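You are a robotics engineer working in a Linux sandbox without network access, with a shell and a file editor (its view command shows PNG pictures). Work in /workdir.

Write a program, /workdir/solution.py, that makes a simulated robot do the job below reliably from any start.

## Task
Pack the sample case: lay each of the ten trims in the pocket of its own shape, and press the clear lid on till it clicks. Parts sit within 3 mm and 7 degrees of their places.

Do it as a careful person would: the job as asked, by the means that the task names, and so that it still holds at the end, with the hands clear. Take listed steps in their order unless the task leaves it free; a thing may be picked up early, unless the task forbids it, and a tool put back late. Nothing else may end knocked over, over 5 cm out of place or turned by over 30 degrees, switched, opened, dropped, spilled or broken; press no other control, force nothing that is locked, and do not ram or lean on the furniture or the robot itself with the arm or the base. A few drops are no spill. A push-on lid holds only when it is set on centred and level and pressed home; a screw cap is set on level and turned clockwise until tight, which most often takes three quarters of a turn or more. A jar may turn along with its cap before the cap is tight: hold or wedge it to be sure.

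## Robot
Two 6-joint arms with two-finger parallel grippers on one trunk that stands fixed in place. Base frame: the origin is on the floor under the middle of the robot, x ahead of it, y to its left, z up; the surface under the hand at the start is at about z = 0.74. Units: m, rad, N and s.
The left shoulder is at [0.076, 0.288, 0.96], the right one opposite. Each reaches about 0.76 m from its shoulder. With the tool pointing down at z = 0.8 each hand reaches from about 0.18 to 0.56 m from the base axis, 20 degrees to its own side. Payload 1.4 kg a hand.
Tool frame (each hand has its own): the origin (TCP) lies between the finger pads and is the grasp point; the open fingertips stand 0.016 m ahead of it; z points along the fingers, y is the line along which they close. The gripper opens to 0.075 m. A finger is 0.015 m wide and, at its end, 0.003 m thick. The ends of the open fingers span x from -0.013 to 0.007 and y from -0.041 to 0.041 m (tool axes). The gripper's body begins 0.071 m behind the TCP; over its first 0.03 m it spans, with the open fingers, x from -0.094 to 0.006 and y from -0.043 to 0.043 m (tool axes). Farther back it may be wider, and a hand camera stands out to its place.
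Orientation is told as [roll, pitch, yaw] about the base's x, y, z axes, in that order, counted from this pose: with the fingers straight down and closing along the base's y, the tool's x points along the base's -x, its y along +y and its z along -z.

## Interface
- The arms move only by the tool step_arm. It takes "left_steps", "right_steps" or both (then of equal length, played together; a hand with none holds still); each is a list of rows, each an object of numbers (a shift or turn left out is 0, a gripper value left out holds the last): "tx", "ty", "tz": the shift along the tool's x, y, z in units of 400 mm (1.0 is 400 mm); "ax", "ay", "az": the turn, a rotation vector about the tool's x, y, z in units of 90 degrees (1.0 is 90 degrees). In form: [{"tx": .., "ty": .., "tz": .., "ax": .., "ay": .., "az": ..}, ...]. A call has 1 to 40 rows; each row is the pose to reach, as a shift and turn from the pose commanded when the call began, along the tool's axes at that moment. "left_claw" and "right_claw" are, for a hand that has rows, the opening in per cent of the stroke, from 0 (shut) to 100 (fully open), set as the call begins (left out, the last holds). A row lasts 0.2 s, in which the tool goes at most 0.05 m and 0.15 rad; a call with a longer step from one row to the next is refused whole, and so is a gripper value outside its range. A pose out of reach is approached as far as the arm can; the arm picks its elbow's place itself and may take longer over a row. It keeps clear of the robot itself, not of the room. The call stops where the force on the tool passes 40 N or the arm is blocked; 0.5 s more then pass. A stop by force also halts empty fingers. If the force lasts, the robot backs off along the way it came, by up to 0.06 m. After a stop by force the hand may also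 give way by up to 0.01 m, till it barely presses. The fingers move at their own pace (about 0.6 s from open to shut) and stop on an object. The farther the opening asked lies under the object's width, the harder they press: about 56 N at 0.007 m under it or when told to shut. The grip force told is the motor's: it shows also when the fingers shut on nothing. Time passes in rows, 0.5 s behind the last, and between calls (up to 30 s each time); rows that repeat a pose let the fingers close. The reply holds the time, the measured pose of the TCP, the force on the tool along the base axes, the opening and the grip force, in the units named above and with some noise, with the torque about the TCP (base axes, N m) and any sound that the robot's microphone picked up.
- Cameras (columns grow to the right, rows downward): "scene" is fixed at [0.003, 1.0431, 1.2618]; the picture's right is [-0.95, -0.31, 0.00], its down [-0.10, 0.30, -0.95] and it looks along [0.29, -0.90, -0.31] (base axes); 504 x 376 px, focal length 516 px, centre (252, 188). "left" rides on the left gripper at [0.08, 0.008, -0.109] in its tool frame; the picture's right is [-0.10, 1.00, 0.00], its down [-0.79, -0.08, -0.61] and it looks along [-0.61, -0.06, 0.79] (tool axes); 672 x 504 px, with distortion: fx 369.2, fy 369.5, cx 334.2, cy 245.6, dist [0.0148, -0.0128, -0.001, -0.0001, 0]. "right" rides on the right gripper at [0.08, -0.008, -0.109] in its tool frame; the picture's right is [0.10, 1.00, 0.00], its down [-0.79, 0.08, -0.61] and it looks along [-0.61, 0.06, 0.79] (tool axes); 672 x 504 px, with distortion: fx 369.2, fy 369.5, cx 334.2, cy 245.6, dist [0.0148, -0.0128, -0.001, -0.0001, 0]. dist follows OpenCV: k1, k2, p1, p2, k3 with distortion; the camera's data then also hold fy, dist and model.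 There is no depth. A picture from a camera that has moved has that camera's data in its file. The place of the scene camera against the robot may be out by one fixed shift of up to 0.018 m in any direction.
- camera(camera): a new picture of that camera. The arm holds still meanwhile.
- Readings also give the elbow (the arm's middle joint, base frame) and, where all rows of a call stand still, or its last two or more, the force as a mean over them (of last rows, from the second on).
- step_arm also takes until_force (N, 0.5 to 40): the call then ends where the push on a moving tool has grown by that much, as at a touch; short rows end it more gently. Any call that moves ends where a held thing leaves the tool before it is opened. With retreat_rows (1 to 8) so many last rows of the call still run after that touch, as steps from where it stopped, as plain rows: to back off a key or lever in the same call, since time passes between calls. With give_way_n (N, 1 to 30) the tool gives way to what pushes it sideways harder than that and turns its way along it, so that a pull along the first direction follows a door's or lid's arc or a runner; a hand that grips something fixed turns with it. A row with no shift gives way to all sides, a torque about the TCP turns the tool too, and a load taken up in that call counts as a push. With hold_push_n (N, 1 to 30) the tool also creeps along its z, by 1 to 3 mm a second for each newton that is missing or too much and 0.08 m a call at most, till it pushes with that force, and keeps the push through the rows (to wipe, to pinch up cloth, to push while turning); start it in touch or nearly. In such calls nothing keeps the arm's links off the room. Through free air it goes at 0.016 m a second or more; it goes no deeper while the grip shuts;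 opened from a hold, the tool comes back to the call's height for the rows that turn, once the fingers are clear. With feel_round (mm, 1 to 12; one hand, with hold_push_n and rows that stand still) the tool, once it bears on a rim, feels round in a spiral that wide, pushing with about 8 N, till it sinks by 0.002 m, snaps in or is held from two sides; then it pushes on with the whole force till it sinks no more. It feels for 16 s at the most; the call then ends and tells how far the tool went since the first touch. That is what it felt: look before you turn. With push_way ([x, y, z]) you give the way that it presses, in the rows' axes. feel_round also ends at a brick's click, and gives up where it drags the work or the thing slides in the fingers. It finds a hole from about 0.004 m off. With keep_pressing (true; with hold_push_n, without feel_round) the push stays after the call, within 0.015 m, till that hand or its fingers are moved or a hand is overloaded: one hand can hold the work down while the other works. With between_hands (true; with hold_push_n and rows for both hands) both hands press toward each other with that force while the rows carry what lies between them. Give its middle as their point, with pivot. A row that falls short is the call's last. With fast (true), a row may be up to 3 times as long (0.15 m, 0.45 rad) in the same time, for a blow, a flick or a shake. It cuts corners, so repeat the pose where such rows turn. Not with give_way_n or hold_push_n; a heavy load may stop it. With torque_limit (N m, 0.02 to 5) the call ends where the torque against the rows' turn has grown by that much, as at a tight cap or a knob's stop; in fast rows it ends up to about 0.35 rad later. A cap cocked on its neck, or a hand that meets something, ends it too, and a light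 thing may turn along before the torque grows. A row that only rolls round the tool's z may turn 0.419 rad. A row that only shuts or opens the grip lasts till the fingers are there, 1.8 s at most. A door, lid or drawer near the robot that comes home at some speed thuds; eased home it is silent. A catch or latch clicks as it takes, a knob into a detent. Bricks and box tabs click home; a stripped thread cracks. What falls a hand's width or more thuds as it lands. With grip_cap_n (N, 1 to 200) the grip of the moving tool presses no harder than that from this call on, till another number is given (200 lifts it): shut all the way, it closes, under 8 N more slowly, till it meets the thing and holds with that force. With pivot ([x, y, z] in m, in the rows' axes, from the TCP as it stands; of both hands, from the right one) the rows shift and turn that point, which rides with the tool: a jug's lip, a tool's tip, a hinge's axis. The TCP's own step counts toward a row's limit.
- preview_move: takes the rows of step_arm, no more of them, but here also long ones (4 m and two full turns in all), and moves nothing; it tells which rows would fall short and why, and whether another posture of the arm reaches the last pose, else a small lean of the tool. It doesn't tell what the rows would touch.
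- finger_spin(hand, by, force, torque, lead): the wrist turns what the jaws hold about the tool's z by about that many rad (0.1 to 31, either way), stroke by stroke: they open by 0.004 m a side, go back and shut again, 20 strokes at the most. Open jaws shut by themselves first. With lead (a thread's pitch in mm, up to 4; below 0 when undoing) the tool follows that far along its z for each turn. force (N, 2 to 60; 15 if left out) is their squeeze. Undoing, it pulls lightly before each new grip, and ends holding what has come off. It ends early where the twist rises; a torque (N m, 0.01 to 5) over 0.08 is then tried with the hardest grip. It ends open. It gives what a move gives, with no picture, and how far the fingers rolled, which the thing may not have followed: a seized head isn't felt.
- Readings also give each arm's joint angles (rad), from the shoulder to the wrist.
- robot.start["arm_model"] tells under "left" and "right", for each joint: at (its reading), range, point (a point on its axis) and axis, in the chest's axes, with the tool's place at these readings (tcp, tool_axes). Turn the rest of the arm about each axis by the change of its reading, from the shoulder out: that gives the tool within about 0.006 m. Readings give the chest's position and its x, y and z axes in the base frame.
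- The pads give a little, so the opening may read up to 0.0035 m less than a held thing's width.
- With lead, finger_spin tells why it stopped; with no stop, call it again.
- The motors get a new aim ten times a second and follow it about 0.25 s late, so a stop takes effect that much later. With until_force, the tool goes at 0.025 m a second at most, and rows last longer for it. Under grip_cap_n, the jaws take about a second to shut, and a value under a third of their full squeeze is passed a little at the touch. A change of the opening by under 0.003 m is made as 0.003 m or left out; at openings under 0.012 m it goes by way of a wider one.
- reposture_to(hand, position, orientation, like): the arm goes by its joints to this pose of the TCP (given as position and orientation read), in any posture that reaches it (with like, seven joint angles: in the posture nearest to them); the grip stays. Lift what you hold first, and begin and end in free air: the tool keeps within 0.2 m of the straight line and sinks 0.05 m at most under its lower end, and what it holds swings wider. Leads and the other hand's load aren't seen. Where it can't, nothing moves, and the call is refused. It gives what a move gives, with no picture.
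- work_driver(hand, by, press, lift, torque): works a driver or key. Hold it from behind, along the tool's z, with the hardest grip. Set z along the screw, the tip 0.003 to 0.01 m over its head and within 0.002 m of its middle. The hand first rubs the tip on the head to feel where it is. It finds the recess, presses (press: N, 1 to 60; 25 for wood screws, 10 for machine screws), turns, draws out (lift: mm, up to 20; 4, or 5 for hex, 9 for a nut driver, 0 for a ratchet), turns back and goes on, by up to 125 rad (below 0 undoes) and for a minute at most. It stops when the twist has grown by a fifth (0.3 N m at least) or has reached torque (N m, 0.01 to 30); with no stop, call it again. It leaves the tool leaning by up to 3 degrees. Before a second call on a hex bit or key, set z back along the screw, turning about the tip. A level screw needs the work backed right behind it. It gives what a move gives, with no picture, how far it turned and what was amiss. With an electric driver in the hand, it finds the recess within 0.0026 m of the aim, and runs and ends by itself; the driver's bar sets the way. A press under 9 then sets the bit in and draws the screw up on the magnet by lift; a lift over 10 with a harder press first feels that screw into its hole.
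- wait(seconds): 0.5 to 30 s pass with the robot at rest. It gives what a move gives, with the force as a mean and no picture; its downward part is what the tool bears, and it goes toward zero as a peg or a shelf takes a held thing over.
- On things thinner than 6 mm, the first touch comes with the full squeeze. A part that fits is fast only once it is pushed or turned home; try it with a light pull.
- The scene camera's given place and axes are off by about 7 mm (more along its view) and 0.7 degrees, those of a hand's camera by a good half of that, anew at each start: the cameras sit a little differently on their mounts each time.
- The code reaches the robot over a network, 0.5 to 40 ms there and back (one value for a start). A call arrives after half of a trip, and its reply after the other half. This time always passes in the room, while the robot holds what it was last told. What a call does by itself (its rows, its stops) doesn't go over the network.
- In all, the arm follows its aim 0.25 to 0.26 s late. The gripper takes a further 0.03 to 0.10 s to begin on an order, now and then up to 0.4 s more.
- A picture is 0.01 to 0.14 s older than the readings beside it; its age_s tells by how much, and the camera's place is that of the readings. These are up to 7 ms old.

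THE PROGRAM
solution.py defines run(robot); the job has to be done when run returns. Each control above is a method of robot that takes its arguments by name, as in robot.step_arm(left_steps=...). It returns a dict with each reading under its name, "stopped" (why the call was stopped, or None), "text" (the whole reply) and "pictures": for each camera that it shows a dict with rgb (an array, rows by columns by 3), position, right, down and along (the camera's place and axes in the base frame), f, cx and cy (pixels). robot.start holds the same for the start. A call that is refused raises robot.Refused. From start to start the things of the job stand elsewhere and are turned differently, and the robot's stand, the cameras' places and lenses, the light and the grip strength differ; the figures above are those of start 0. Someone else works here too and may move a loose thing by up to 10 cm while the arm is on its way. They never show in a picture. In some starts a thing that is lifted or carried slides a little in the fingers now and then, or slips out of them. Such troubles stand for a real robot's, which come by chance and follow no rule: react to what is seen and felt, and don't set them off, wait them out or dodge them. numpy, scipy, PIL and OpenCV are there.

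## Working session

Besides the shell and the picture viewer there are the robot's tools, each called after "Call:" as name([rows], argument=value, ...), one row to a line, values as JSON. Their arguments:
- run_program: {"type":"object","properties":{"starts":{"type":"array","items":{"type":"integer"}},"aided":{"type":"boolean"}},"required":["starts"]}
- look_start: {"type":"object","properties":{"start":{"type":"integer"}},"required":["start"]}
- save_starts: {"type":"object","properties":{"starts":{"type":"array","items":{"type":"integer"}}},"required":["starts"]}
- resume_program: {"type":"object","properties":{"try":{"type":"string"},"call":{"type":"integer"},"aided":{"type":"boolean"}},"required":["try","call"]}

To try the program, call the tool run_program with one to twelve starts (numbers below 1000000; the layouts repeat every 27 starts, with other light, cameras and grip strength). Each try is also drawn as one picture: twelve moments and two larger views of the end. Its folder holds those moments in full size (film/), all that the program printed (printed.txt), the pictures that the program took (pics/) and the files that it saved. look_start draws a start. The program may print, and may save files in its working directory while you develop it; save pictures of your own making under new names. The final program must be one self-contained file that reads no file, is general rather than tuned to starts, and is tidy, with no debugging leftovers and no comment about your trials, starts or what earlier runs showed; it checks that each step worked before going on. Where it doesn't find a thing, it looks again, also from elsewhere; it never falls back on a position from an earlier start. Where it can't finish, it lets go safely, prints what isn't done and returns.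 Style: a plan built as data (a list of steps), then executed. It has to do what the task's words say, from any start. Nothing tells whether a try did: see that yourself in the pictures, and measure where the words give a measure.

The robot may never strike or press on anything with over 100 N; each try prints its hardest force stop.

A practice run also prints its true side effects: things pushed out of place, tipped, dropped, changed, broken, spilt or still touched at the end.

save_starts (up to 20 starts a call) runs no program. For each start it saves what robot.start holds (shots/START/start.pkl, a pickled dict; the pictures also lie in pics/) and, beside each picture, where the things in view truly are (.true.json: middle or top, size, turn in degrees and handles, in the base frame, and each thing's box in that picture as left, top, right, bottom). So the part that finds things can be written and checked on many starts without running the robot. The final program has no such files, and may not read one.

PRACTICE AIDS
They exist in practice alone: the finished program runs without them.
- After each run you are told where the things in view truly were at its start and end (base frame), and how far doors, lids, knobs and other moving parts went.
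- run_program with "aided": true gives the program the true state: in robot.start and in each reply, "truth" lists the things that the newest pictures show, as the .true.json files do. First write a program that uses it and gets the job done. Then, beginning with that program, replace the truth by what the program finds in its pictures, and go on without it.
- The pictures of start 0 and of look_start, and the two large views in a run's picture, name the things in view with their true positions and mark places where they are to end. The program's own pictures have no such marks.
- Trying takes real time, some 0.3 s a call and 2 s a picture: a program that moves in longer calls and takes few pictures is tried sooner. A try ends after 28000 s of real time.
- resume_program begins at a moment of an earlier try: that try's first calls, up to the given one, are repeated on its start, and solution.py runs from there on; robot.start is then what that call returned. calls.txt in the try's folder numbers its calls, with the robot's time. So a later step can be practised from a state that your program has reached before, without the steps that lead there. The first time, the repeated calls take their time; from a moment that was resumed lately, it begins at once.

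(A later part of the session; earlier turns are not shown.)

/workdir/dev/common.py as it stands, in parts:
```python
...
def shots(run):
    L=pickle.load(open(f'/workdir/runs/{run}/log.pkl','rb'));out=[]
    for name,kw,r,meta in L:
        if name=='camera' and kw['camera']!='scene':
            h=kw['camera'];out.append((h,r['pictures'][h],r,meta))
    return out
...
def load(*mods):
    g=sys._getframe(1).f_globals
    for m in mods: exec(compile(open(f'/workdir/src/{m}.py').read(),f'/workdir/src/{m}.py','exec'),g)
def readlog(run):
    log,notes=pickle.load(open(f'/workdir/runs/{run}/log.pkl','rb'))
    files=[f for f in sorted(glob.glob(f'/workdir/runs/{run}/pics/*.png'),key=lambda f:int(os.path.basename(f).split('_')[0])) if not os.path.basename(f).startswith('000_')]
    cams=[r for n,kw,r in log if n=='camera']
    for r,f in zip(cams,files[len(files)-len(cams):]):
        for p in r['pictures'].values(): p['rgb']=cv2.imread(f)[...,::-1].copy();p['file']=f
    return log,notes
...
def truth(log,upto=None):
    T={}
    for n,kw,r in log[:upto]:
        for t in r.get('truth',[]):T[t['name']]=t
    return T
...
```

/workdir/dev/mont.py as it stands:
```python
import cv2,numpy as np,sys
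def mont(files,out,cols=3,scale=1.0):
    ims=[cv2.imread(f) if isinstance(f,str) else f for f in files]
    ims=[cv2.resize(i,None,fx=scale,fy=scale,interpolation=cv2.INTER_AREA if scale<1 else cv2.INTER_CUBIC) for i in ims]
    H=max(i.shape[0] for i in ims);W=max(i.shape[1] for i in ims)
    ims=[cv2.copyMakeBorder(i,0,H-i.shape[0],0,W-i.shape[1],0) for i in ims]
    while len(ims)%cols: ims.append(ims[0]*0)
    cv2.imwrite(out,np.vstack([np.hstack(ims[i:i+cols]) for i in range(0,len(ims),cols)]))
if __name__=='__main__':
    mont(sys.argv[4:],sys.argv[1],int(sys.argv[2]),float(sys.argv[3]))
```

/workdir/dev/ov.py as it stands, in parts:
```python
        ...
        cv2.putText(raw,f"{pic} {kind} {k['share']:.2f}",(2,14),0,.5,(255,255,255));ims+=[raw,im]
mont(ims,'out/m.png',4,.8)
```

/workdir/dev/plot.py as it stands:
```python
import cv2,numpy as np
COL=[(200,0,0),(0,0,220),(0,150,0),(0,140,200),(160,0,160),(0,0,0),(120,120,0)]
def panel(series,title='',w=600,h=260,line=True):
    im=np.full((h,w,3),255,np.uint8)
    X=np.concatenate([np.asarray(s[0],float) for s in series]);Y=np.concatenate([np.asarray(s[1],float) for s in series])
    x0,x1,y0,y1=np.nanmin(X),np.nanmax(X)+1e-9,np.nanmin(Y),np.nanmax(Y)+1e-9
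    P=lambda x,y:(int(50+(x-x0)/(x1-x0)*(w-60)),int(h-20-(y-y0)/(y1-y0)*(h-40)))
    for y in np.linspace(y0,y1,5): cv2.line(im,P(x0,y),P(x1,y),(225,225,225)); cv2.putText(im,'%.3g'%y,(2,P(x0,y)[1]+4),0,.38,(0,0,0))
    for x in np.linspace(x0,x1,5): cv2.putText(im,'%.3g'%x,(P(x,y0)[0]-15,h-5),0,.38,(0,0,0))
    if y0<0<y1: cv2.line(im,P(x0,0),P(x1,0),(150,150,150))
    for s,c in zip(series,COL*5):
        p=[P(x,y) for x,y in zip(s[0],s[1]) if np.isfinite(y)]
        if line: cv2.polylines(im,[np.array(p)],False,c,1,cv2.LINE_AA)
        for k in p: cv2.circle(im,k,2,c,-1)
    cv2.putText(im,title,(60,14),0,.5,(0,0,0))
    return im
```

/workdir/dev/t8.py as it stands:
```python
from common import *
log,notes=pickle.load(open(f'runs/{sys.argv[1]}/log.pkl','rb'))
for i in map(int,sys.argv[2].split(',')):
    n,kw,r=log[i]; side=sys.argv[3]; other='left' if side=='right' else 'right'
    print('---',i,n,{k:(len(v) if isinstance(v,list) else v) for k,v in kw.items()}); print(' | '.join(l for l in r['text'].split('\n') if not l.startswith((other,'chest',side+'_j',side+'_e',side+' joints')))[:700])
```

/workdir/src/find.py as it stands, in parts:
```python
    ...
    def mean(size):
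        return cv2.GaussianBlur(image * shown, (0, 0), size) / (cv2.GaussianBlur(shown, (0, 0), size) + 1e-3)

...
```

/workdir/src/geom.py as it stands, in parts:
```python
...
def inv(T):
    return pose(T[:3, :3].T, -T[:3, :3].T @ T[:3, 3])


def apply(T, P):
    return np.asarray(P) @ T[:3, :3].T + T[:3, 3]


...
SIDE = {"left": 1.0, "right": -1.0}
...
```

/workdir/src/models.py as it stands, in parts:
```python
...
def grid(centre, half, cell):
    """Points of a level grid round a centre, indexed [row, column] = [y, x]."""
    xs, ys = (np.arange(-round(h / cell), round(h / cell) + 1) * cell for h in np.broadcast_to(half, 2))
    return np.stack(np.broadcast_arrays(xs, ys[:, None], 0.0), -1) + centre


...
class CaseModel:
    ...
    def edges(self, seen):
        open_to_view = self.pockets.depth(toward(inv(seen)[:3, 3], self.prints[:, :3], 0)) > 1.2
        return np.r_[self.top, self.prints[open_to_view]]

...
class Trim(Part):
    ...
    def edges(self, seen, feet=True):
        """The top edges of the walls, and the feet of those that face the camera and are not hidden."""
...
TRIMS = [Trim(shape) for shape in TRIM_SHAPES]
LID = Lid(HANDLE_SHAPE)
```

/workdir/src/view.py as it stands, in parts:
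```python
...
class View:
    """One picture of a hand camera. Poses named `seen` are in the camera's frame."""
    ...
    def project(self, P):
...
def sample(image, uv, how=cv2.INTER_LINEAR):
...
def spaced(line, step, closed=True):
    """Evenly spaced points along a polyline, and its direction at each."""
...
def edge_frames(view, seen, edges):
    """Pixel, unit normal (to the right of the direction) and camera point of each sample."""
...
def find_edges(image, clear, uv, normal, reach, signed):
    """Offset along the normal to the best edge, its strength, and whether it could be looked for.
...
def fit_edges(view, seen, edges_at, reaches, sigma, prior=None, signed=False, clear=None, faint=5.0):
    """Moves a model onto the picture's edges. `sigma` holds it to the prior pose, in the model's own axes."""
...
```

View /workdir/runs/017_start8/film/01_58s.png

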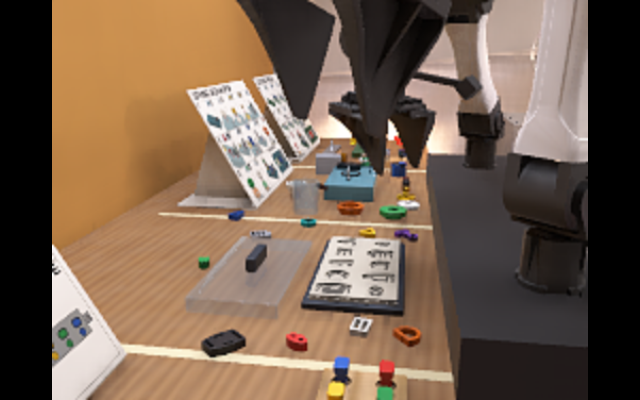

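```bash
cd /workdir; grep -E "MOVE|SETBACK|FAILED|found" runs/017_start8/dbg.txt | grep -v "FAILED lay" | cut -c1-120 | head -70; python - <<'EOF'
import json,glob
for s in range(27):
    T={}
    for f in glob.glob(f'/workdir/shots/{s}/pics/*.true.json'):
        d=json.load(open(f))
        for t in (d if isinstance(d,list) else d.get('things',d.get('truth',[]))): T[t['name']]=t
    xs=sorted((round(t['centre'][0],3),n) for n,t in T.items() if 'centre' in t and n.split()[-1] in('buckle','ring','lock','slider','hook','end'))
    print(s,xs[:2],T.get('sample case',{}).get('centre'),T.get('sample case',{}).get('yaw'))
EOF
```

```text
114s c88 p26 found ladder lock 0.9072 [0.4861 -0.111 0.7405] 111 0.0022
114s c88 p26 found triangle ring 0.9045 [0.277 -0.1556 0.7401] 44 0.0033
114s c88 p26 found bell cord end 0.9001 [0.5409 0.0455 0.739] 19 0.0064
114s c88 p26 found wedge cord lock 0.9 [0.5674 -0.2288 0.7403] 161 0.0059
114s c88 p26 found lid 0.8949 [0.4405 0.079 0.7387] 89 0.0043
114s c88 p26 found oval cord lock 0.8862 [0.3385 0.2754 0.7408] 148 0.0034
114s c88 p26 found half-round ring 0.883 [0.1986 0.2336 0.7394] 128 0.0021
114s c88 p26 found round ring 0.8607 [0.4057 -0.207 0.7388] 9 0.0009
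114s c88 p26 found strap buckle 0.8276 [0.4271 0.2901 0.739] -42 0.0026
114s c88 p26 found strap hook 0.8108 [0.2021 -0.1537 0.7412] 44 0.0035
114s c88 p26 found strap slider 0.8061 [0.264 0.2198 0.7404] 82 0.0023
114s c88 p26 MOVE half-round ring left -24 135 loose relay 4.6543
114s c89 p26 SETBACK the way is out of reach
114s c89 p26 MOVE half-round ring left -24 135 loose relay 5.6543
114s c90 p26 SETBACK the way is out of reach
114s c90 p26 MOVE half-round ring left -24 135 loose relay 6.6543
114s c91 p26 SETBACK the way is out of reach
114s c91 p26 MOVE half-round ring left -24 135 loose relay 7.6543
114s c92 p26 SETBACK the way is out of reach
114s c92 p26 MOVE strap hook right -24 60 loose relay 4.1779
157s c96 p26 SETBACK the arm fell short
157s c96 p26 MOVE strap hook right -24 45 loose relay 4.1867
184s c116 p28 SETBACK the arm fell short
191s c125 p30 found strap hook 0.8394 [0.1841 -0.1589 0.7405] 43 0.0039
191s c125 p30 MOVE strap slider left -12 0 firm direct 0.5137
191s c126 p30 SETBACK the way is out of reach
191s c126 p30 MOVE strap slider right 20 90 firm direct 1.0243
277s c187 p47 SETBACK the strap slider does not go into its seat
294s c203 p49 MOVE strap slider left -24 0 firm direct 1.2602
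378s c262 p66 SETBACK the strap slider does not go into its seat
395s c278 p68 MOVE strap slider right 35 90 firm direct 1.7252
463s c328 p80 MOVE triangle ring left 0 90 firm direct 0.0169
520s c366 p88 MOVE oval cord lock left -12 90 firm direct 0.1973
560s c400 p96 MOVE round ring right 10 0 firm direct 0.1304
669s c465 p113 SETBACK the round ring does not go into its seat
688s c481 p115 MOVE round ring right -12 0 firm direct 0.2085
780s c538 p132 SETBACK the round ring does not go into its seat
798s c554 p134 MOVE round ring right -12 15 firm direct 0.5094
865s c600 p146 MOVE strap buckle left 0 0 firm direct 0.0001
865s c601 p146 SETBACK the way is out of reach
865s c601 p146 MOVE strap buckle left 0 90 firm direct 0.3001
865s c602 p146 SETBACK the way is out of reach
865s c602 p146 MOVE strap buckle left -12 90 firm direct 0.4906
865s c603 p146 SETBACK the way is out of reach
865s c603 p146 MOVE strap buckle left -24 90 firm direct 1.0579
865s c604 p146 SETBACK the way is out of reach
865s c604 p146 MOVE ladder lock right 0 90 firm direct 0.3002
865s c605 p146 SETBACK the way is out of reach
865s c605 p146 MOVE ladder lock right -12 90 firm direct 0.4931
865s c606 p146 SETBACK the way is out of reach
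865s c606 p146 MOVE ladder lock right 20 90 firm direct 0.8799
865s c607 p146 SETBACK the way is out of reach
865s c607 p146 MOVE ladder lock right -24 90 firm direct 1.0694
865s c608 p146 SETBACK the way is out of reach
865s c608 p146 MOVE wedge cord lock right 28 90 firm direct 1.0336
968s c673 p163 SETBACK the wedge cord lock does not go into its seat
988s c689 p165 MOVE wedge cord lock right 10 90 firm direct 0.984
1018s c707 p167 SETBACK the wedge cord lock was not gripped
1024s c712 p168 found wedge cord lock 0.8979 [0.5885 -0.1558 0.7402] -22 0.007
1024s c712 p168 MOVE wedge cord lock right 28 90 firm relay 3.4487
1067s c744 p172 MOVE wedge cord lock right 0 0 firm direct 0.3042
1099s c762 p174 SETBACK the wedge cord lock was not gripped
1109s c767 p175 found wedge cord lock 0.9011 [0.5452 -0.1516 0.7404] 23 0.0046
1109s c767 p175 MOVE wedge cord lock right -12 0 firm direct 0.6757
1207s c830 p192 SETBACK the wedge cord lock does not go into its seat
1226s c846 p194 MOVE bell cord end left 20 90 firm direct 1.2425
1315s c905 p211 SETBACK the bell cord end does not go into its seat
1335s c921 p213 MOVE bell cord end left 35 90 firm direct 1.9554
1400s c968 p224 MOVE half-round ring left -24 135 loose relay 8.4062
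1409s c971 p224 SETBACK the way is out of reach
0 [(0.219, 'bell cord end'), (0.29, 'wedge cord lock')] [0.33, -0.01, 0.75] -90.0
1 [(0.245, 'oval cord lock'), (0.251, 'triangle ring')] [0.377, 0.015, 0.75] -91.0
2 [(0.256, 'strap buckle'), (0.256, 'triangle ring')] [0.38, 0.14, 0.75] -90.0
3 [(0.307, 'oval cord lock'), (0.334, 'round ring')] [0.404, 0.079, 0.75] -87.0
4 [(0.26, 'oval cord lock'), (0.31, 'strap hook')] [0.356, 0.076, 0.75] -76.0
5 [(0.197, 'round ring'), (0.257, 'wedge cord lock')] [0.302, 0.05, 0.75] -90.0
6 [(0.267, 'triangle ring'), (0.337, 'round ring')] [0.256, 0.121, 0.75] 91.0
7 [(0.359, 'triangle ring'), (0.407, 'bell cord end')] [0.406, -0.023, 0.75] -84.0
8 [(0.201, 'half-round ring'), (0.203, 'strap hook')] [0.28, 0.04, 0.75] -90.0
9 [(0.211, 'round ring'), (0.274, 'oval cord lock')] [0.343, 0.08, 0.75] -88.0
10 [(0.208, 'oval cord lock'), (0.221, 'round ring')] [0.337, 0.088, 0.75] -90.0
11 [(0.346, 'half-round ring'), (0.358, 'triangle ring')] [0.419, -0.008, 0.75] -89.0
12 [(0.205, 'wedge cord lock'), (0.217, 'oval cord lock')] [0.33, 0.09, 0.75] -90.0
13 [(0.263, 'wedge cord lock'), (0.321, 'bell cord end')] [0.363, -0.091, 0.75] -93.0
14 [(0.225, 'strap buckle'), (0.242, 'strap hook')] [0.352, -0.067, 0.75] -96.0
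15 [(0.279, 'round ring'), (0.312, 'triangle ring')] [0.398, 0.124, 0.75] -95.0
16 [(0.215, 'round ring'), (0.327, 'triangle ring')] [0.314, 0.172, 0.75] -93.0
17 [(0.294, 'strap hook'), (0.305, 'oval cord lock')] [0.394, 0.134, 0.75] -82.0
18 [(0.211, 'half-round ring'), (0.227, 'wedge cord lock')] [0.33, -0.06, 0.75] -90.0
19 [(0.216, 'wedge cord lock'), (0.227, 'bell cord end')] [0.33, 0.04, 0.75] -90.0
20 [(0.205, 'strap hook'), (0.218, 'half-round ring')] [0.323, 0.043, 0.75] -92.0
21 [(0.327, 'round ring'), (0.33, 'baffle ring')] [0.273, 0.029, 0.75] -88.0
22 [(0.283, 'bell cord end'), (0.311, 'strap hook')] [0.36, -0.019, 0.75] -97.0
23 [(0.328, 'triangle ring'), (0.373, 'bell cord end')] [0.424, 0.083, 0.75] -88.0
24 [(0.256, 'round ring'), (0.279, 'triangle ring')] [0.406, 0.109, 0.75] -85.0
25 [(0.264, 'strap buckle'), (0.343, 'wedge cord lock')] [0.313, 0.011, 0.75] -79.0
26 [(0.319, 'half-round ring'), (0.327, 'wedge cord lock')] [0.373, 0.017, 0.75] -87.0
```

```bash
cd /workdir; python dev/t8.py 017_start8 95,96,116 right | cut -c1-420; awk '{t=$1+0; if ((t>191 && t<260) || (t>560&&t<625)) print}' runs/017_start8/dbg.txt | cut -c1-140 | grep -v FAILED | head -90
```

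```text
--- 95 preview_move {'right_steps': 33}
every row is in reach
--- 96 step_arm {'right_steps': 33, 'right_claw': 100.0}
time: 156.8 | right_position: [0.185, -0.171, 0.8755] | right_orientation: [0.043, 0.424, 0.293] | right_contact_force: [1.4, -0.1, 1.0] | right_torque: [-0.05, 0.02, 0.04] | right_width: 0.075 | right_grasp_force: 0.1 | right hand out of reach, approached as far as the arm can: row 30 (row 30: the arm would meet the robot's body; short by 0.005 m and 0.0 rad)
--- 116 step_arm {'right_steps': 27}
time: 184.0 | right_position: [0.1849, -0.1595, 0.8611] | right_orientation: [0.059, 0.426, 0.005] | right_contact_force: [3.0, 0.8, -0.5] | right_torque: [0.0, -0.06, 0.07] | right_width: 0.045 | right_grasp_force: 56.0 | right hand out of reach, approached as far as the arm can: row 4 (row 4: the arm would meet the robot's body; short by 0.021 m and 0.0 rad)
197s c129 p31   refit strap slider 0.95 0.95 1 [0.9 1.7 -1.5 1 -3.5 -4.2]
201s c131 p31   landed [-3.5 0.2 2.7] dq [1 -7 3 5 10 -18] lag [7 31 17 -24 -24 2]
201s c132 p32   refit strap slider 0.88 0.31 1 [0.1 -0.3 -0.6 -0.1 -3.5 -4.8]
205s c134 p32   landed [-0.9 0.6 -1.4] dq [-1 7 -9 3 5 -8] lag [8 24 26 -28 -28 8]
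210s c136 p32   landed [-1.3 -0.8 1.8] dq [1 -6 5 4 -1 -6] lag [7 30 21 -32 -28 6]
214s c138 p32   landed [-0.9 0.8 -0.9] dq [1 5 -7 2 -2 -6] lag [6 25 28 -33 -25 6]
215s c140 p32   gripped 0.0225 0.024 55.3
220s c145 p33   held 0.81 0.28 0.7 [2.4 0.3 1.2 10.3 -16 3.4]
220s c145 p33   case 0.97 994 [0 -0.9 -0.6 -0.8 0.6 1.4]
224s c147 p33   landed [-8.5 -2.7 -3.2] dq [5 3 8 13 6 -22] lag [3 21 12 -32 -20 6]
224s c148 p34   held 0.77 0.3 0.67 [0 -0.2 0.1 -1.3 -0.1 6.6]
224s c148 p34   case 0.96 917 [-0.5 0.1 -0.3 0 1.1 -1.5]
228s c150 p34   landed [0.1 0.4 2.1] dq [-1 -7 3 -2 -2 -9] lag [4 28 9 -30 -18 9]
228s c151 p35   held 0.84 0.34 0.7 [-0.3 0.1 0.2 -3.8 1.8 -2.3]
228s c151 p35   case 0.94 893 [0.2 0.1 -0.5 -0.7 0.6 0.4]
228s c151 p35   over seat [-0.3 0.6 4.2 -7.4 0.3 -13.8] tips 2 slack 0.9994
232s c153 p35   landed [0.6 2.1 1.4] dq [1 -1 -5 -1 -2 -8] lag [2 22 16 -31 -18 8]
232s c154 p36   held 0.74 0.29 0.7 [0 0 0.1 -3.4 -5.6 -4.4]
232s c154 p36   case 0.95 962 [-0.3 -0.2 -0.4 -0.2 0.5 0.1]
236s c156 p36   landed [-1.4 -1.2 1.9] dq [-1 -8 3 8 1 -4] lag [4 30 13 -39 -18 4]
236s c157 p37   held 0.82 0.31 0.71 [0.8 0.1 -0.7 8.1 2.3 5.7]
236s c157 p37   case 0.93 874 [0.2 0.1 -0.5 -0.8 0.8 -0.3]
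236s c157 p37   over seat [-1.1 2.1 3.4 11.2 7 -1.7] tips 1.8 slack -0.6394
240s c159 p37   landed [-1.1 -1.3 -1.1] dq [-2 -3 11 -10 2 -3] lag [5 25 5 -21 -20 3]
240s c160 p38   held 0.78 0.3 0.7 [-0.6 0 0.4 0.2 1.3 -4.1]
240s c160 p38   case 0.96 942 [0.2 0.4 -0.3 0.5 0.4 -0.2]
244s c162 p38   landed [-1 0.1 2.1] dq [0 -4 -3 10 1 -6] lag [5 30 9 -32 -21 6]
244s c163 p39   held 0.85 0.28 0.7 [0.3 0 -0.2 -1 -0.5 4]
244s c163 p39   case 0.93 882 [-0.1 0.1 -0.1 -0.8 0.7 -0.1]
244s c163 p39   over seat [-0.4 1.4 3.7 3 3.6 -3.8] tips 1.9 slack 0.4
248s c165 p39   landed [-0.5 0.6 0.8] dq [1 -1 -2 3 -1 -3] lag [4 27 7 -24 -19 3]
248s c166 p40   held 0.81 0.32 0.7 [-0.2 0 0.1 2.5 1.5 -3.6]
248s c166 p40   case 0.95 944 [0.1 -0.4 -0.4 0.1 0.4 0.3]
252s c168 p40   landed [-1.5 0.1 1.9] dq [1 -7 2 4 0 -9] lag [3 33 5 -28 -19 9]
252s c169 p41   held 0.84 0.25 0.7 [0.4 0 -0.2 -0.8 -2.5 3.2]
252s c169 p41   case 0.93 876 [-0.1 0.1 -0.4 -0.8 0.7 -0.2]
252s c169 p41   over seat [-0.3 2 3.6 1.2 -0.5 -5.4] tips 2 slack -0.4
256s c171 p41   landed [0.1 0.6 0.3] dq [-2 1 -2 0 3 -7] lag [6 26 9 -24 -21 7]
256s c172 p42   held 0.81 0.35 0.7 [-0.5 0 0.2 3.1 4.2 -5.8]
256s c172 p42   case 0.95 946 [0.3 0.2 -0.2 -0.2 0.7 -0.5]
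582s c405 p97   refit round ring 0.99 0.99 1 [3.5 -0.5 1.4 -6.1 -2.7 17.3]
586s c407 p97   landed [-9.6 -0.6 -3.9] dq [1 -4 28 -2 7 -12] lag [8 28 -8 -17 7 -4]
586s c408 p98   refit round ring 0.98 0.98 0.96 [-0.1 -0.5 0.1 -2.1 -3.4 9.4]
590s c410 p98   landed [-3.6 -0.5 -1.2] dq [2 -1 9 2 -3 -5] lag [6 29 -9 -19 10 1]
594s c412 p98   landed [-4 -0.2 -1.8] dq [0 -4 17 -8 2 -3] lag [5 33 -17 -11 8 3]
598s c414 p98   landed [-6.8 -2.6 -2.5] dq [-3 1 13 8 -1 2] lag [8 32 -13 -19 9 -2]
602s c416 p98   landed [-5.4 -1.2 -2.7] dq [0 3 9 5 0 0] lag [8 29 -9 -24 9 -2]
603s c418 p98   gripped 0.0325 0.034 56.1
610s c423 p99   held 0.82 0.76 0.87 [0.1 -0.2 -0.1 -3.2 6.3 9.4]
610s c423 p99   case 0.95 645 [1.3 -2.2 -0.6 -2.1 -0.2 0.5]
614s c425 p99   landed [-3.8 -0.2 0.7] dq [1 -2 2 9 12 -14] lag [8 26 18 -28 -26 -2]
614s c426 p100   held 0.87 0.75 0.86 [-0.1 0.6 0.6 18.8 11.8 -6.4]
614s c426 p100   case 0.92 579 [0 0 -0.9 -1.2 -0.9 -0.7]
618s c428 p100   landed [-1.7 -2.1 2.2] dq [-1 -7 5 10 3 -4] lag [9 34 13 -38 -29 1]
618s c429 p101   held 0.87 0.72 0.85 [0 0 0 5.1 -10.7 15.3]
618s c429 p101   case 0.88 537 [-0.3 0.3 -1.3 -1.8 -0.6 0]
618s c429 p101   over seat [0.2 3.6 5.3 13.6 -11.1 -6.2] tips 0.9 slack -2.1194
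623s c431 p101   landed [-1.1 0.6 -0.6] dq [1 -2 6 -7 2 -4] lag [7 28 12 -21 -29 2]
623s c432 p102   held 0.78 0.65 0.86 [0 -0.1 -0.1 0.2 2.4 4]
623s c432 p102   case 0.91 562 [0.2 -0.1 -1 -1.1 -1.4 -1.2]
```

```bash
cd /workdir; cat > dev/land.py <<'EOF'
from common import *
load('geom','shapes','view','models','find','arm')
for run in sys.argv[1:]:
    log,notes=pickle.load(open(f'runs/{run}/log.pkl','rb'))
    L=[k for kind,c,p,k in notes if kind=='landing']
    for side in SIDE:
        K=[k for k in L if k['side']==side and k['learn']]
        lag=np.array([k['lag'] for k in K])*1e3;way=np.array([k['way'] for k in K])
        print(run,side,len(K))
        for j in range(6):
            print('  j',j+1,*['way %+d n=%3d lag %6.1f sd %4.1f [%4.0f %4.0f]'%(w,(way[:,j]==w).sum(),np.median(lag[way[:,j]==w,j]),lag[way[:,j]==w,j].std(),*np.percentile(lag[way[:,j]==w,j],[3,97])) for w in(-1,1) if (way[:,j]==w).any()])
    first=[];again=[];final=[]
    for a,b in zip([None]+L,L):
        same=a is not None and a['side']==b['side'] and np.linalg.norm((a['goal']-b['goal'])[:3,3])<.03 and (a['way']==b['way']).all()
        (first if not same else again if b['learn'] else final).append(np.r_[b['miss'],b['q']-b['end']]*1e3)
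    for n,x in (('first',first),('again',again),('final',final)):
        x=np.array(x);print(n,len(x),'med',np.median(x,0).round(1),'mad',(1.48*np.median(abs(x-np.median(x,0)),0)).round(1),'sd',x.std(0).round(1))
EOF
python dev/land.py 017_start0 017_start8
```

```text
017_start0 left 80
  j 1 way -1 n= 71 lag  -16.0 sd  3.0 [ -22  -12] way +1 n=  9 lag    1.9 sd  1.2 [   0    3]
  j 2 way +1 n= 80 lag   17.2 sd  3.3 [  12   24]
  j 3 way +1 n= 80 lag   45.1 sd  9.6 [  25   57]
  j 4 way -1 n= 80 lag  -27.1 sd  6.2 [ -37  -14]
  j 5 way -1 n= 58 lag  -14.9 sd  3.5 [ -21   -9] way +1 n= 22 lag   19.5 sd  2.8 [  16   26]
  j 6 way -1 n=  9 lag  -14.2 sd  1.6 [ -16  -12] way +1 n= 71 lag   16.8 sd  3.5 [  11   24]
017_start0 right 71
  j 1 way +1 n= 71 lag    8.1 sd  1.6 [   5   10]
  j 2 way +1 n= 71 lag   25.9 sd  6.2 [  17   40]
  j 3 way +1 n= 71 lag   10.2 sd  5.7 [  -3   19]
  j 4 way -1 n= 71 lag  -13.5 sd  6.6 [ -36   -7]
  j 5 way -1 n= 27 lag  -15.0 sd  4.7 [ -23   -9] way +1 n= 44 lag   14.1 sd  2.4 [   9   17]
  j 6 way -1 n= 71 lag  -11.4 sd  2.7 [ -15   -7]
first 57 med [ 4.1  0.4 -0.2  4.6  3.7 -4.9 -0.3  0.6 -4. ] mad [ 3.3  1.1  3.1  5.6  5.3 19.8  8.8  4.4  4.5] sd [ 3.7  1.2  2.5  4.8  5.3 16.6  7.7  4.2  4. ]
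again 94 med [-0.1  0.2  0.2  0.7  0.4 -0.   0.5 -0.4  0.4] mad [1.2 0.7 0.9 1.9 4.6 7.  5.8 3.5 3.4] sd [ 2.4  0.8  1.4  3.2  4.5 10.3  6.7  3.3  3.4]
final 39 med [-0.1  0.2  1.8  0.4 -3.4 -1.3  6.   0.  -0.7] mad [0.5 0.7 0.9 1.5 2.4 4.5 5.4 3.  3.3] sd [0.6 0.7 0.7 1.6 3.1 4.6 5.1 2.6 3.5]
017_start8 left 59
  j 1 way -1 n= 59 lag   -7.0 sd  1.7 [ -10   -4]
  j 2 way +1 n= 59 lag   22.0 sd  4.4 [  16   34]
  j 3 way +1 n= 59 lag   14.3 sd  6.5 [   2   25]
  j 4 way -1 n= 59 lag  -17.9 sd  6.6 [ -32   -9]
  j 5 way -1 n= 40 lag  -11.5 sd  2.7 [ -16   -7] way +1 n= 19 lag   14.8 sd  3.3 [   9   19]
  j 6 way +1 n= 59 lag   13.8 sd  2.8 [   8   19]
017_start8 right 185
  j 1 way +1 n=185 lag    5.7 sd  4.1 [   0   14]
  j 2 way +1 n=185 lag   30.4 sd 13.4 [  20   71]
  j 3 way +1 n=185 lag   -2.9 sd 15.2 [ -27   25]
  j 4 way -1 n=185 lag  -20.7 sd 10.4 [ -38   -2]
  j 5 way -1 n= 65 lag  -20.5 sd  9.6 [ -35    2] way +1 n=120 lag    2.5 sd  7.3 [ -11   13]
  j 6 way -1 n=185 lag    0.6 sd  5.0 [  -8   11]
first 53 med [ -6.5  -0.4  -2.5  -0.1  -2.5  11.7  -1.1   4.7 -10.4] mad [ 3.5  1.5  2.   4.3  6.8 12.5  6.2 10.5 11.6] sd [ 3.   1.8  2.1  4.   7.4 13.2  7.1  8.   9.9]
again 191 med [-1.6 -0.3 -0.6  0.3 -1.7  5.3  0.7  0.8 -2.6] mad [ 2.4  1.5  2.   1.9  4.6 11.5  7.5  3.6  4.3] sd [ 3.1  1.8  2.2  2.6  6.2 12.4  8.8  4.9  5. ]
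final 104 med [-0.7  0.2  1.9 -0.3 -4.9 -0.7  6.3  1.3 -1.9] mad [1.1 1.  0.3 2.1 4.4 6.7 5.9 4.  3.1] sd [1.4 1.3 1.2 2.1 4.3 6.8 6.8 4.4 4.5]
```

```bash
cd /workdir; cat > dev/shape.py <<'EOF'
from common import *
load('geom','shapes','view','models','find')
P={p.name:p for p in TRIMS};acc={}
for run in ['017_start0','017_start8']:
    log,notes=readlog(run);cams=[r for n,kw,r in log if n=='camera']
    for kind,c,p,k in notes:
        if kind in('refit',) and k['part'] in P and k['share']>.68 and k['seen'][2,3]<.2:
            v=View(list(cams[p-1]['pictures'].values())[0]);part=P[k['part']]
            eye=inv(k['seen'])[:3,3]
            G=grid((0,0,part.height-.0003),(.021,.027),.000125)[::-1]
            im=sample(v.rgb,v.project(apply(k['seen'],G)),cv2.INTER_CUBIC)
            acc.setdefault(part.name,[]).append(im/np.percentile(im,90))
ims=[]
for n,L in acc.items():
    m=np.mean(L,0);im=np.clip(230*m**.8,0,255).astype(np.uint8)[...,::-1].copy()
    for o in [P[n].shape.outline]+P[n].shape.holes:
        for x,y in spaced(o,1.0)[0]: cv2.circle(im,(int(round((x+21)*8)),int(round((27-y)*8))),1,(255,255,255) if 'slider' not in n else (0,0,255),-1)
    cv2.putText(im,f'{n} {len(L)}',(2,14),0,.5,(255,255,255));ims.append(im)
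mont(ims,'out/m.png',5,1)
EOF
python dev/shape.py
```

```text
/workdir/dev/shape.py:15: RuntimeWarning: invalid value encountered in power
  m=np.mean(L,0);im=np.clip(230*m**.8,0,255).astype(np.uint8)[...,::-1].copy()
/workdir/dev/shape.py:15: RuntimeWarning: invalid value encountered in cast
  m=np.mean(L,0);im=np.clip(230*m**.8,0,255).astype(np.uint8)[...,::-1].copy()
```

View /workdir/out/m.png

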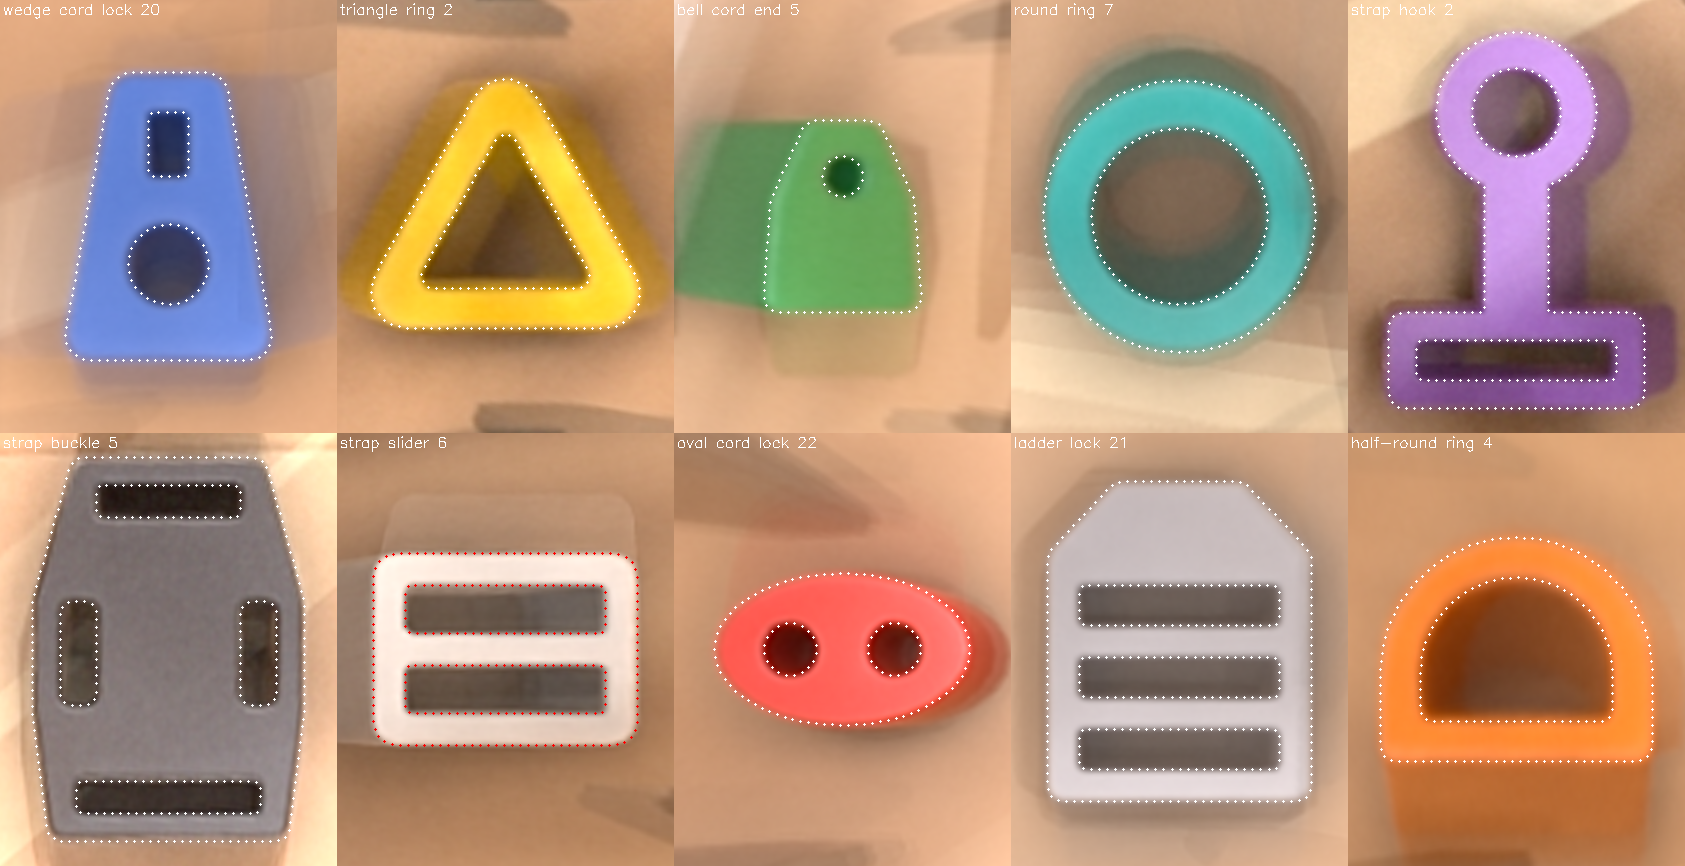

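```bash
cd /workdir; cat > /tmp/a.py <<'EOF'
import sys; sys.path.append('/workdir/dev')
from common import *
load('geom','shapes','view','models','find')
part=[p for p in TRIMS if 'hook' in p.name][0];ims=[]
for run in ['017_start0','017_start8']:
    log,notes=readlog(run);cams=[r for n,kw,r in log if n=='camera']
    print([t['size'] for t in truth(log).values() if t['name']==part.name])
    for kind,c,p,k in notes:
        if kind in('refit','seated') and k['part']==part.name and k['share']>.6:
            v=View(list(cams[p-1]['pictures'].values())[0])
            G=grid((0,0,part.height-.0003),(.021,.027),.000125)[::-1]
            im=sample(v.rgb,v.project(apply(k['seen'],G)),cv2.INTER_CUBIC).clip(0)
            im=np.clip(230*(im/np.percentile(im,90))**.8,0,255).astype(np.uint8)[...,::-1].copy()
            for o in [part.shape.outline]+part.shape.holes:
                for x,y in spaced(o,1.0)[0]: cv2.circle(im,(int(round((x+21)*8)),int(round((27-y)*8))),1,(255,255,255),-1)
            cv2.putText(im,f"{p} {kind} {k['share']:.2f} {k['seen'][2,3]:.2f}",(2,14),0,.5,(255,255,255));ims.append(im)
mont(ims[:10],'out/m.png',5,.9)
EOF
python /tmp/a.py
```

```text
[[0.032, 0.047, 0.01]]
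[[0.032, 0.047, 0.01]]
```

View /workdir/out/m.png

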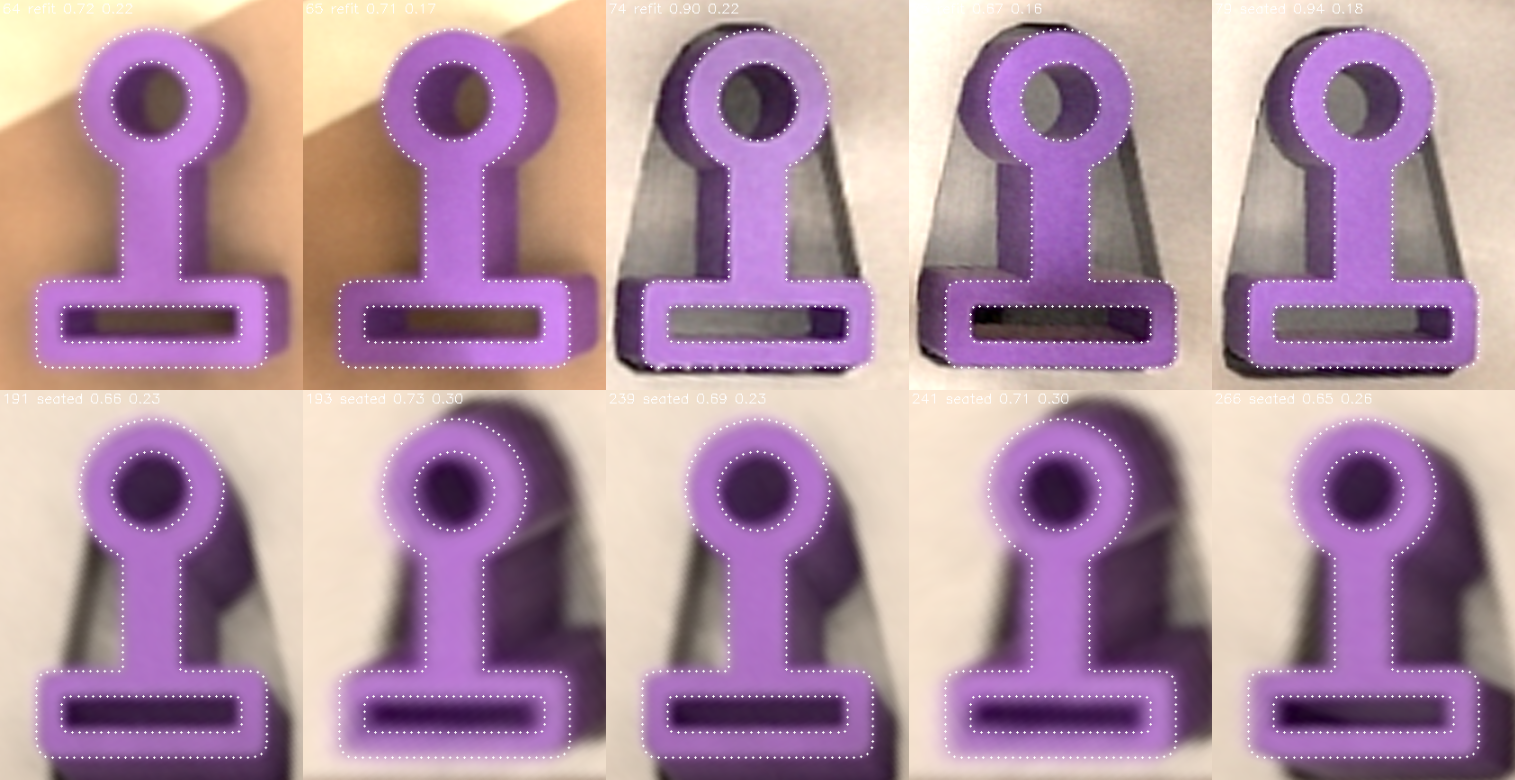

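```bash
cd /workdir; cat > dev/gam.py <<'EOF'
from common import *
load('geom','shapes','view','models','find')
P={p.name:p for p in TRIMS+[LID]}
D=[]
for run in ['017_start0','017_start8']:
    log,notes=readlog(run);cams=[r for n,kw,r in log if n=='camera']
    for kind,c,p,k in notes:
        if kind=='refit' and k['share']>.6 and k['part']!='lid':
            D.append((run,k['side'],list(cams[p-1]['pictures'].values())[0],k))
for g in (1,1.4,1.8,2.2,2.6,3):
    R={}
    for run,side,pc,k in D:
        v=View(pc);part=P[k['part']]
        m=np.median(v.rgb);v.rgb=(v.rgb/m)**g*m/g
        f=fit_edges(v,k['seen'],part.edges,(2,1.5,1.5,1.5),(.004,.004,.004,.01,.01,.1),faint=1.5)
        uv,n,_=edge_frames(v,f.seen,part.edges(f.seen));o,s,vis=find_edges(v.rgb,v.clear,uv,n,1.5,False)
        R.setdefault((run,side),[]).append((f.share,np.median(abs(o[s>1.5])),(k['camera']@f.seen)[2,3]*1e3-740))
    print(g,*['%s%s sh %.3f res %.3f z %.2f±%.2f |'%(k[0][-1],k[1][0],*np.mean(x,0)[:2],np.median(np.array(x)[:,2]),np.subtract(*np.percentile(np.array(x)[:,2],[84,16]))/2) for k,x in sorted(R.items())])
EOF
OMP_NUM_THREADS=1 python dev/gam.py
```

```text
1 0l sh 0.883 res 0.204 z 1.03±9.63 | 0r sh 0.864 res 0.182 z 0.07±9.66 | 8l sh 0.900 res 0.139 z 0.69±9.97 | 8r sh 0.916 res 0.149 z -0.15±0.67 |
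1.4 0l sh 0.859 res 0.236 z 0.35±10.04 | 0r sh 0.880 res 0.166 z -0.01±9.73 | 8l sh 0.902 res 0.146 z 0.48±9.86 | 8r sh 0.898 res 0.166 z -0.17±0.89 |
1.8 0l sh 0.829 res 0.254 z -0.05±10.64 | 0r sh 0.870 res 0.180 z -0.11±9.75 | 8l sh 0.891 res 0.166 z 0.49±9.72 | 8r sh 0.873 res 0.188 z -0.14±1.11 |
2.2 0l sh 0.806 res 0.266 z -0.40±10.80 | 0r sh 0.840 res 0.197 z -0.01±9.89 | 8l sh 0.867 res 0.190 z 0.30±9.56 | 8r sh 0.842 res 0.209 z -0.18±1.25 |
2.6 0l sh 0.779 res 0.281 z -0.64±10.78 | 0r sh 0.804 res 0.212 z -0.14±10.14 | 8l sh 0.835 res 0.216 z 0.46±9.54 | 8r sh 0.810 res 0.220 z -0.10±1.42 |
3 0l sh 0.754 res 0.293 z -0.76±10.85 | 0r sh 0.760 res 0.231 z -0.23±10.22 | 8l sh 0.792 res 0.236 z -0.22±9.73 | 8r sh 0.782 res 0.235 z -0.11±1.51 |
```

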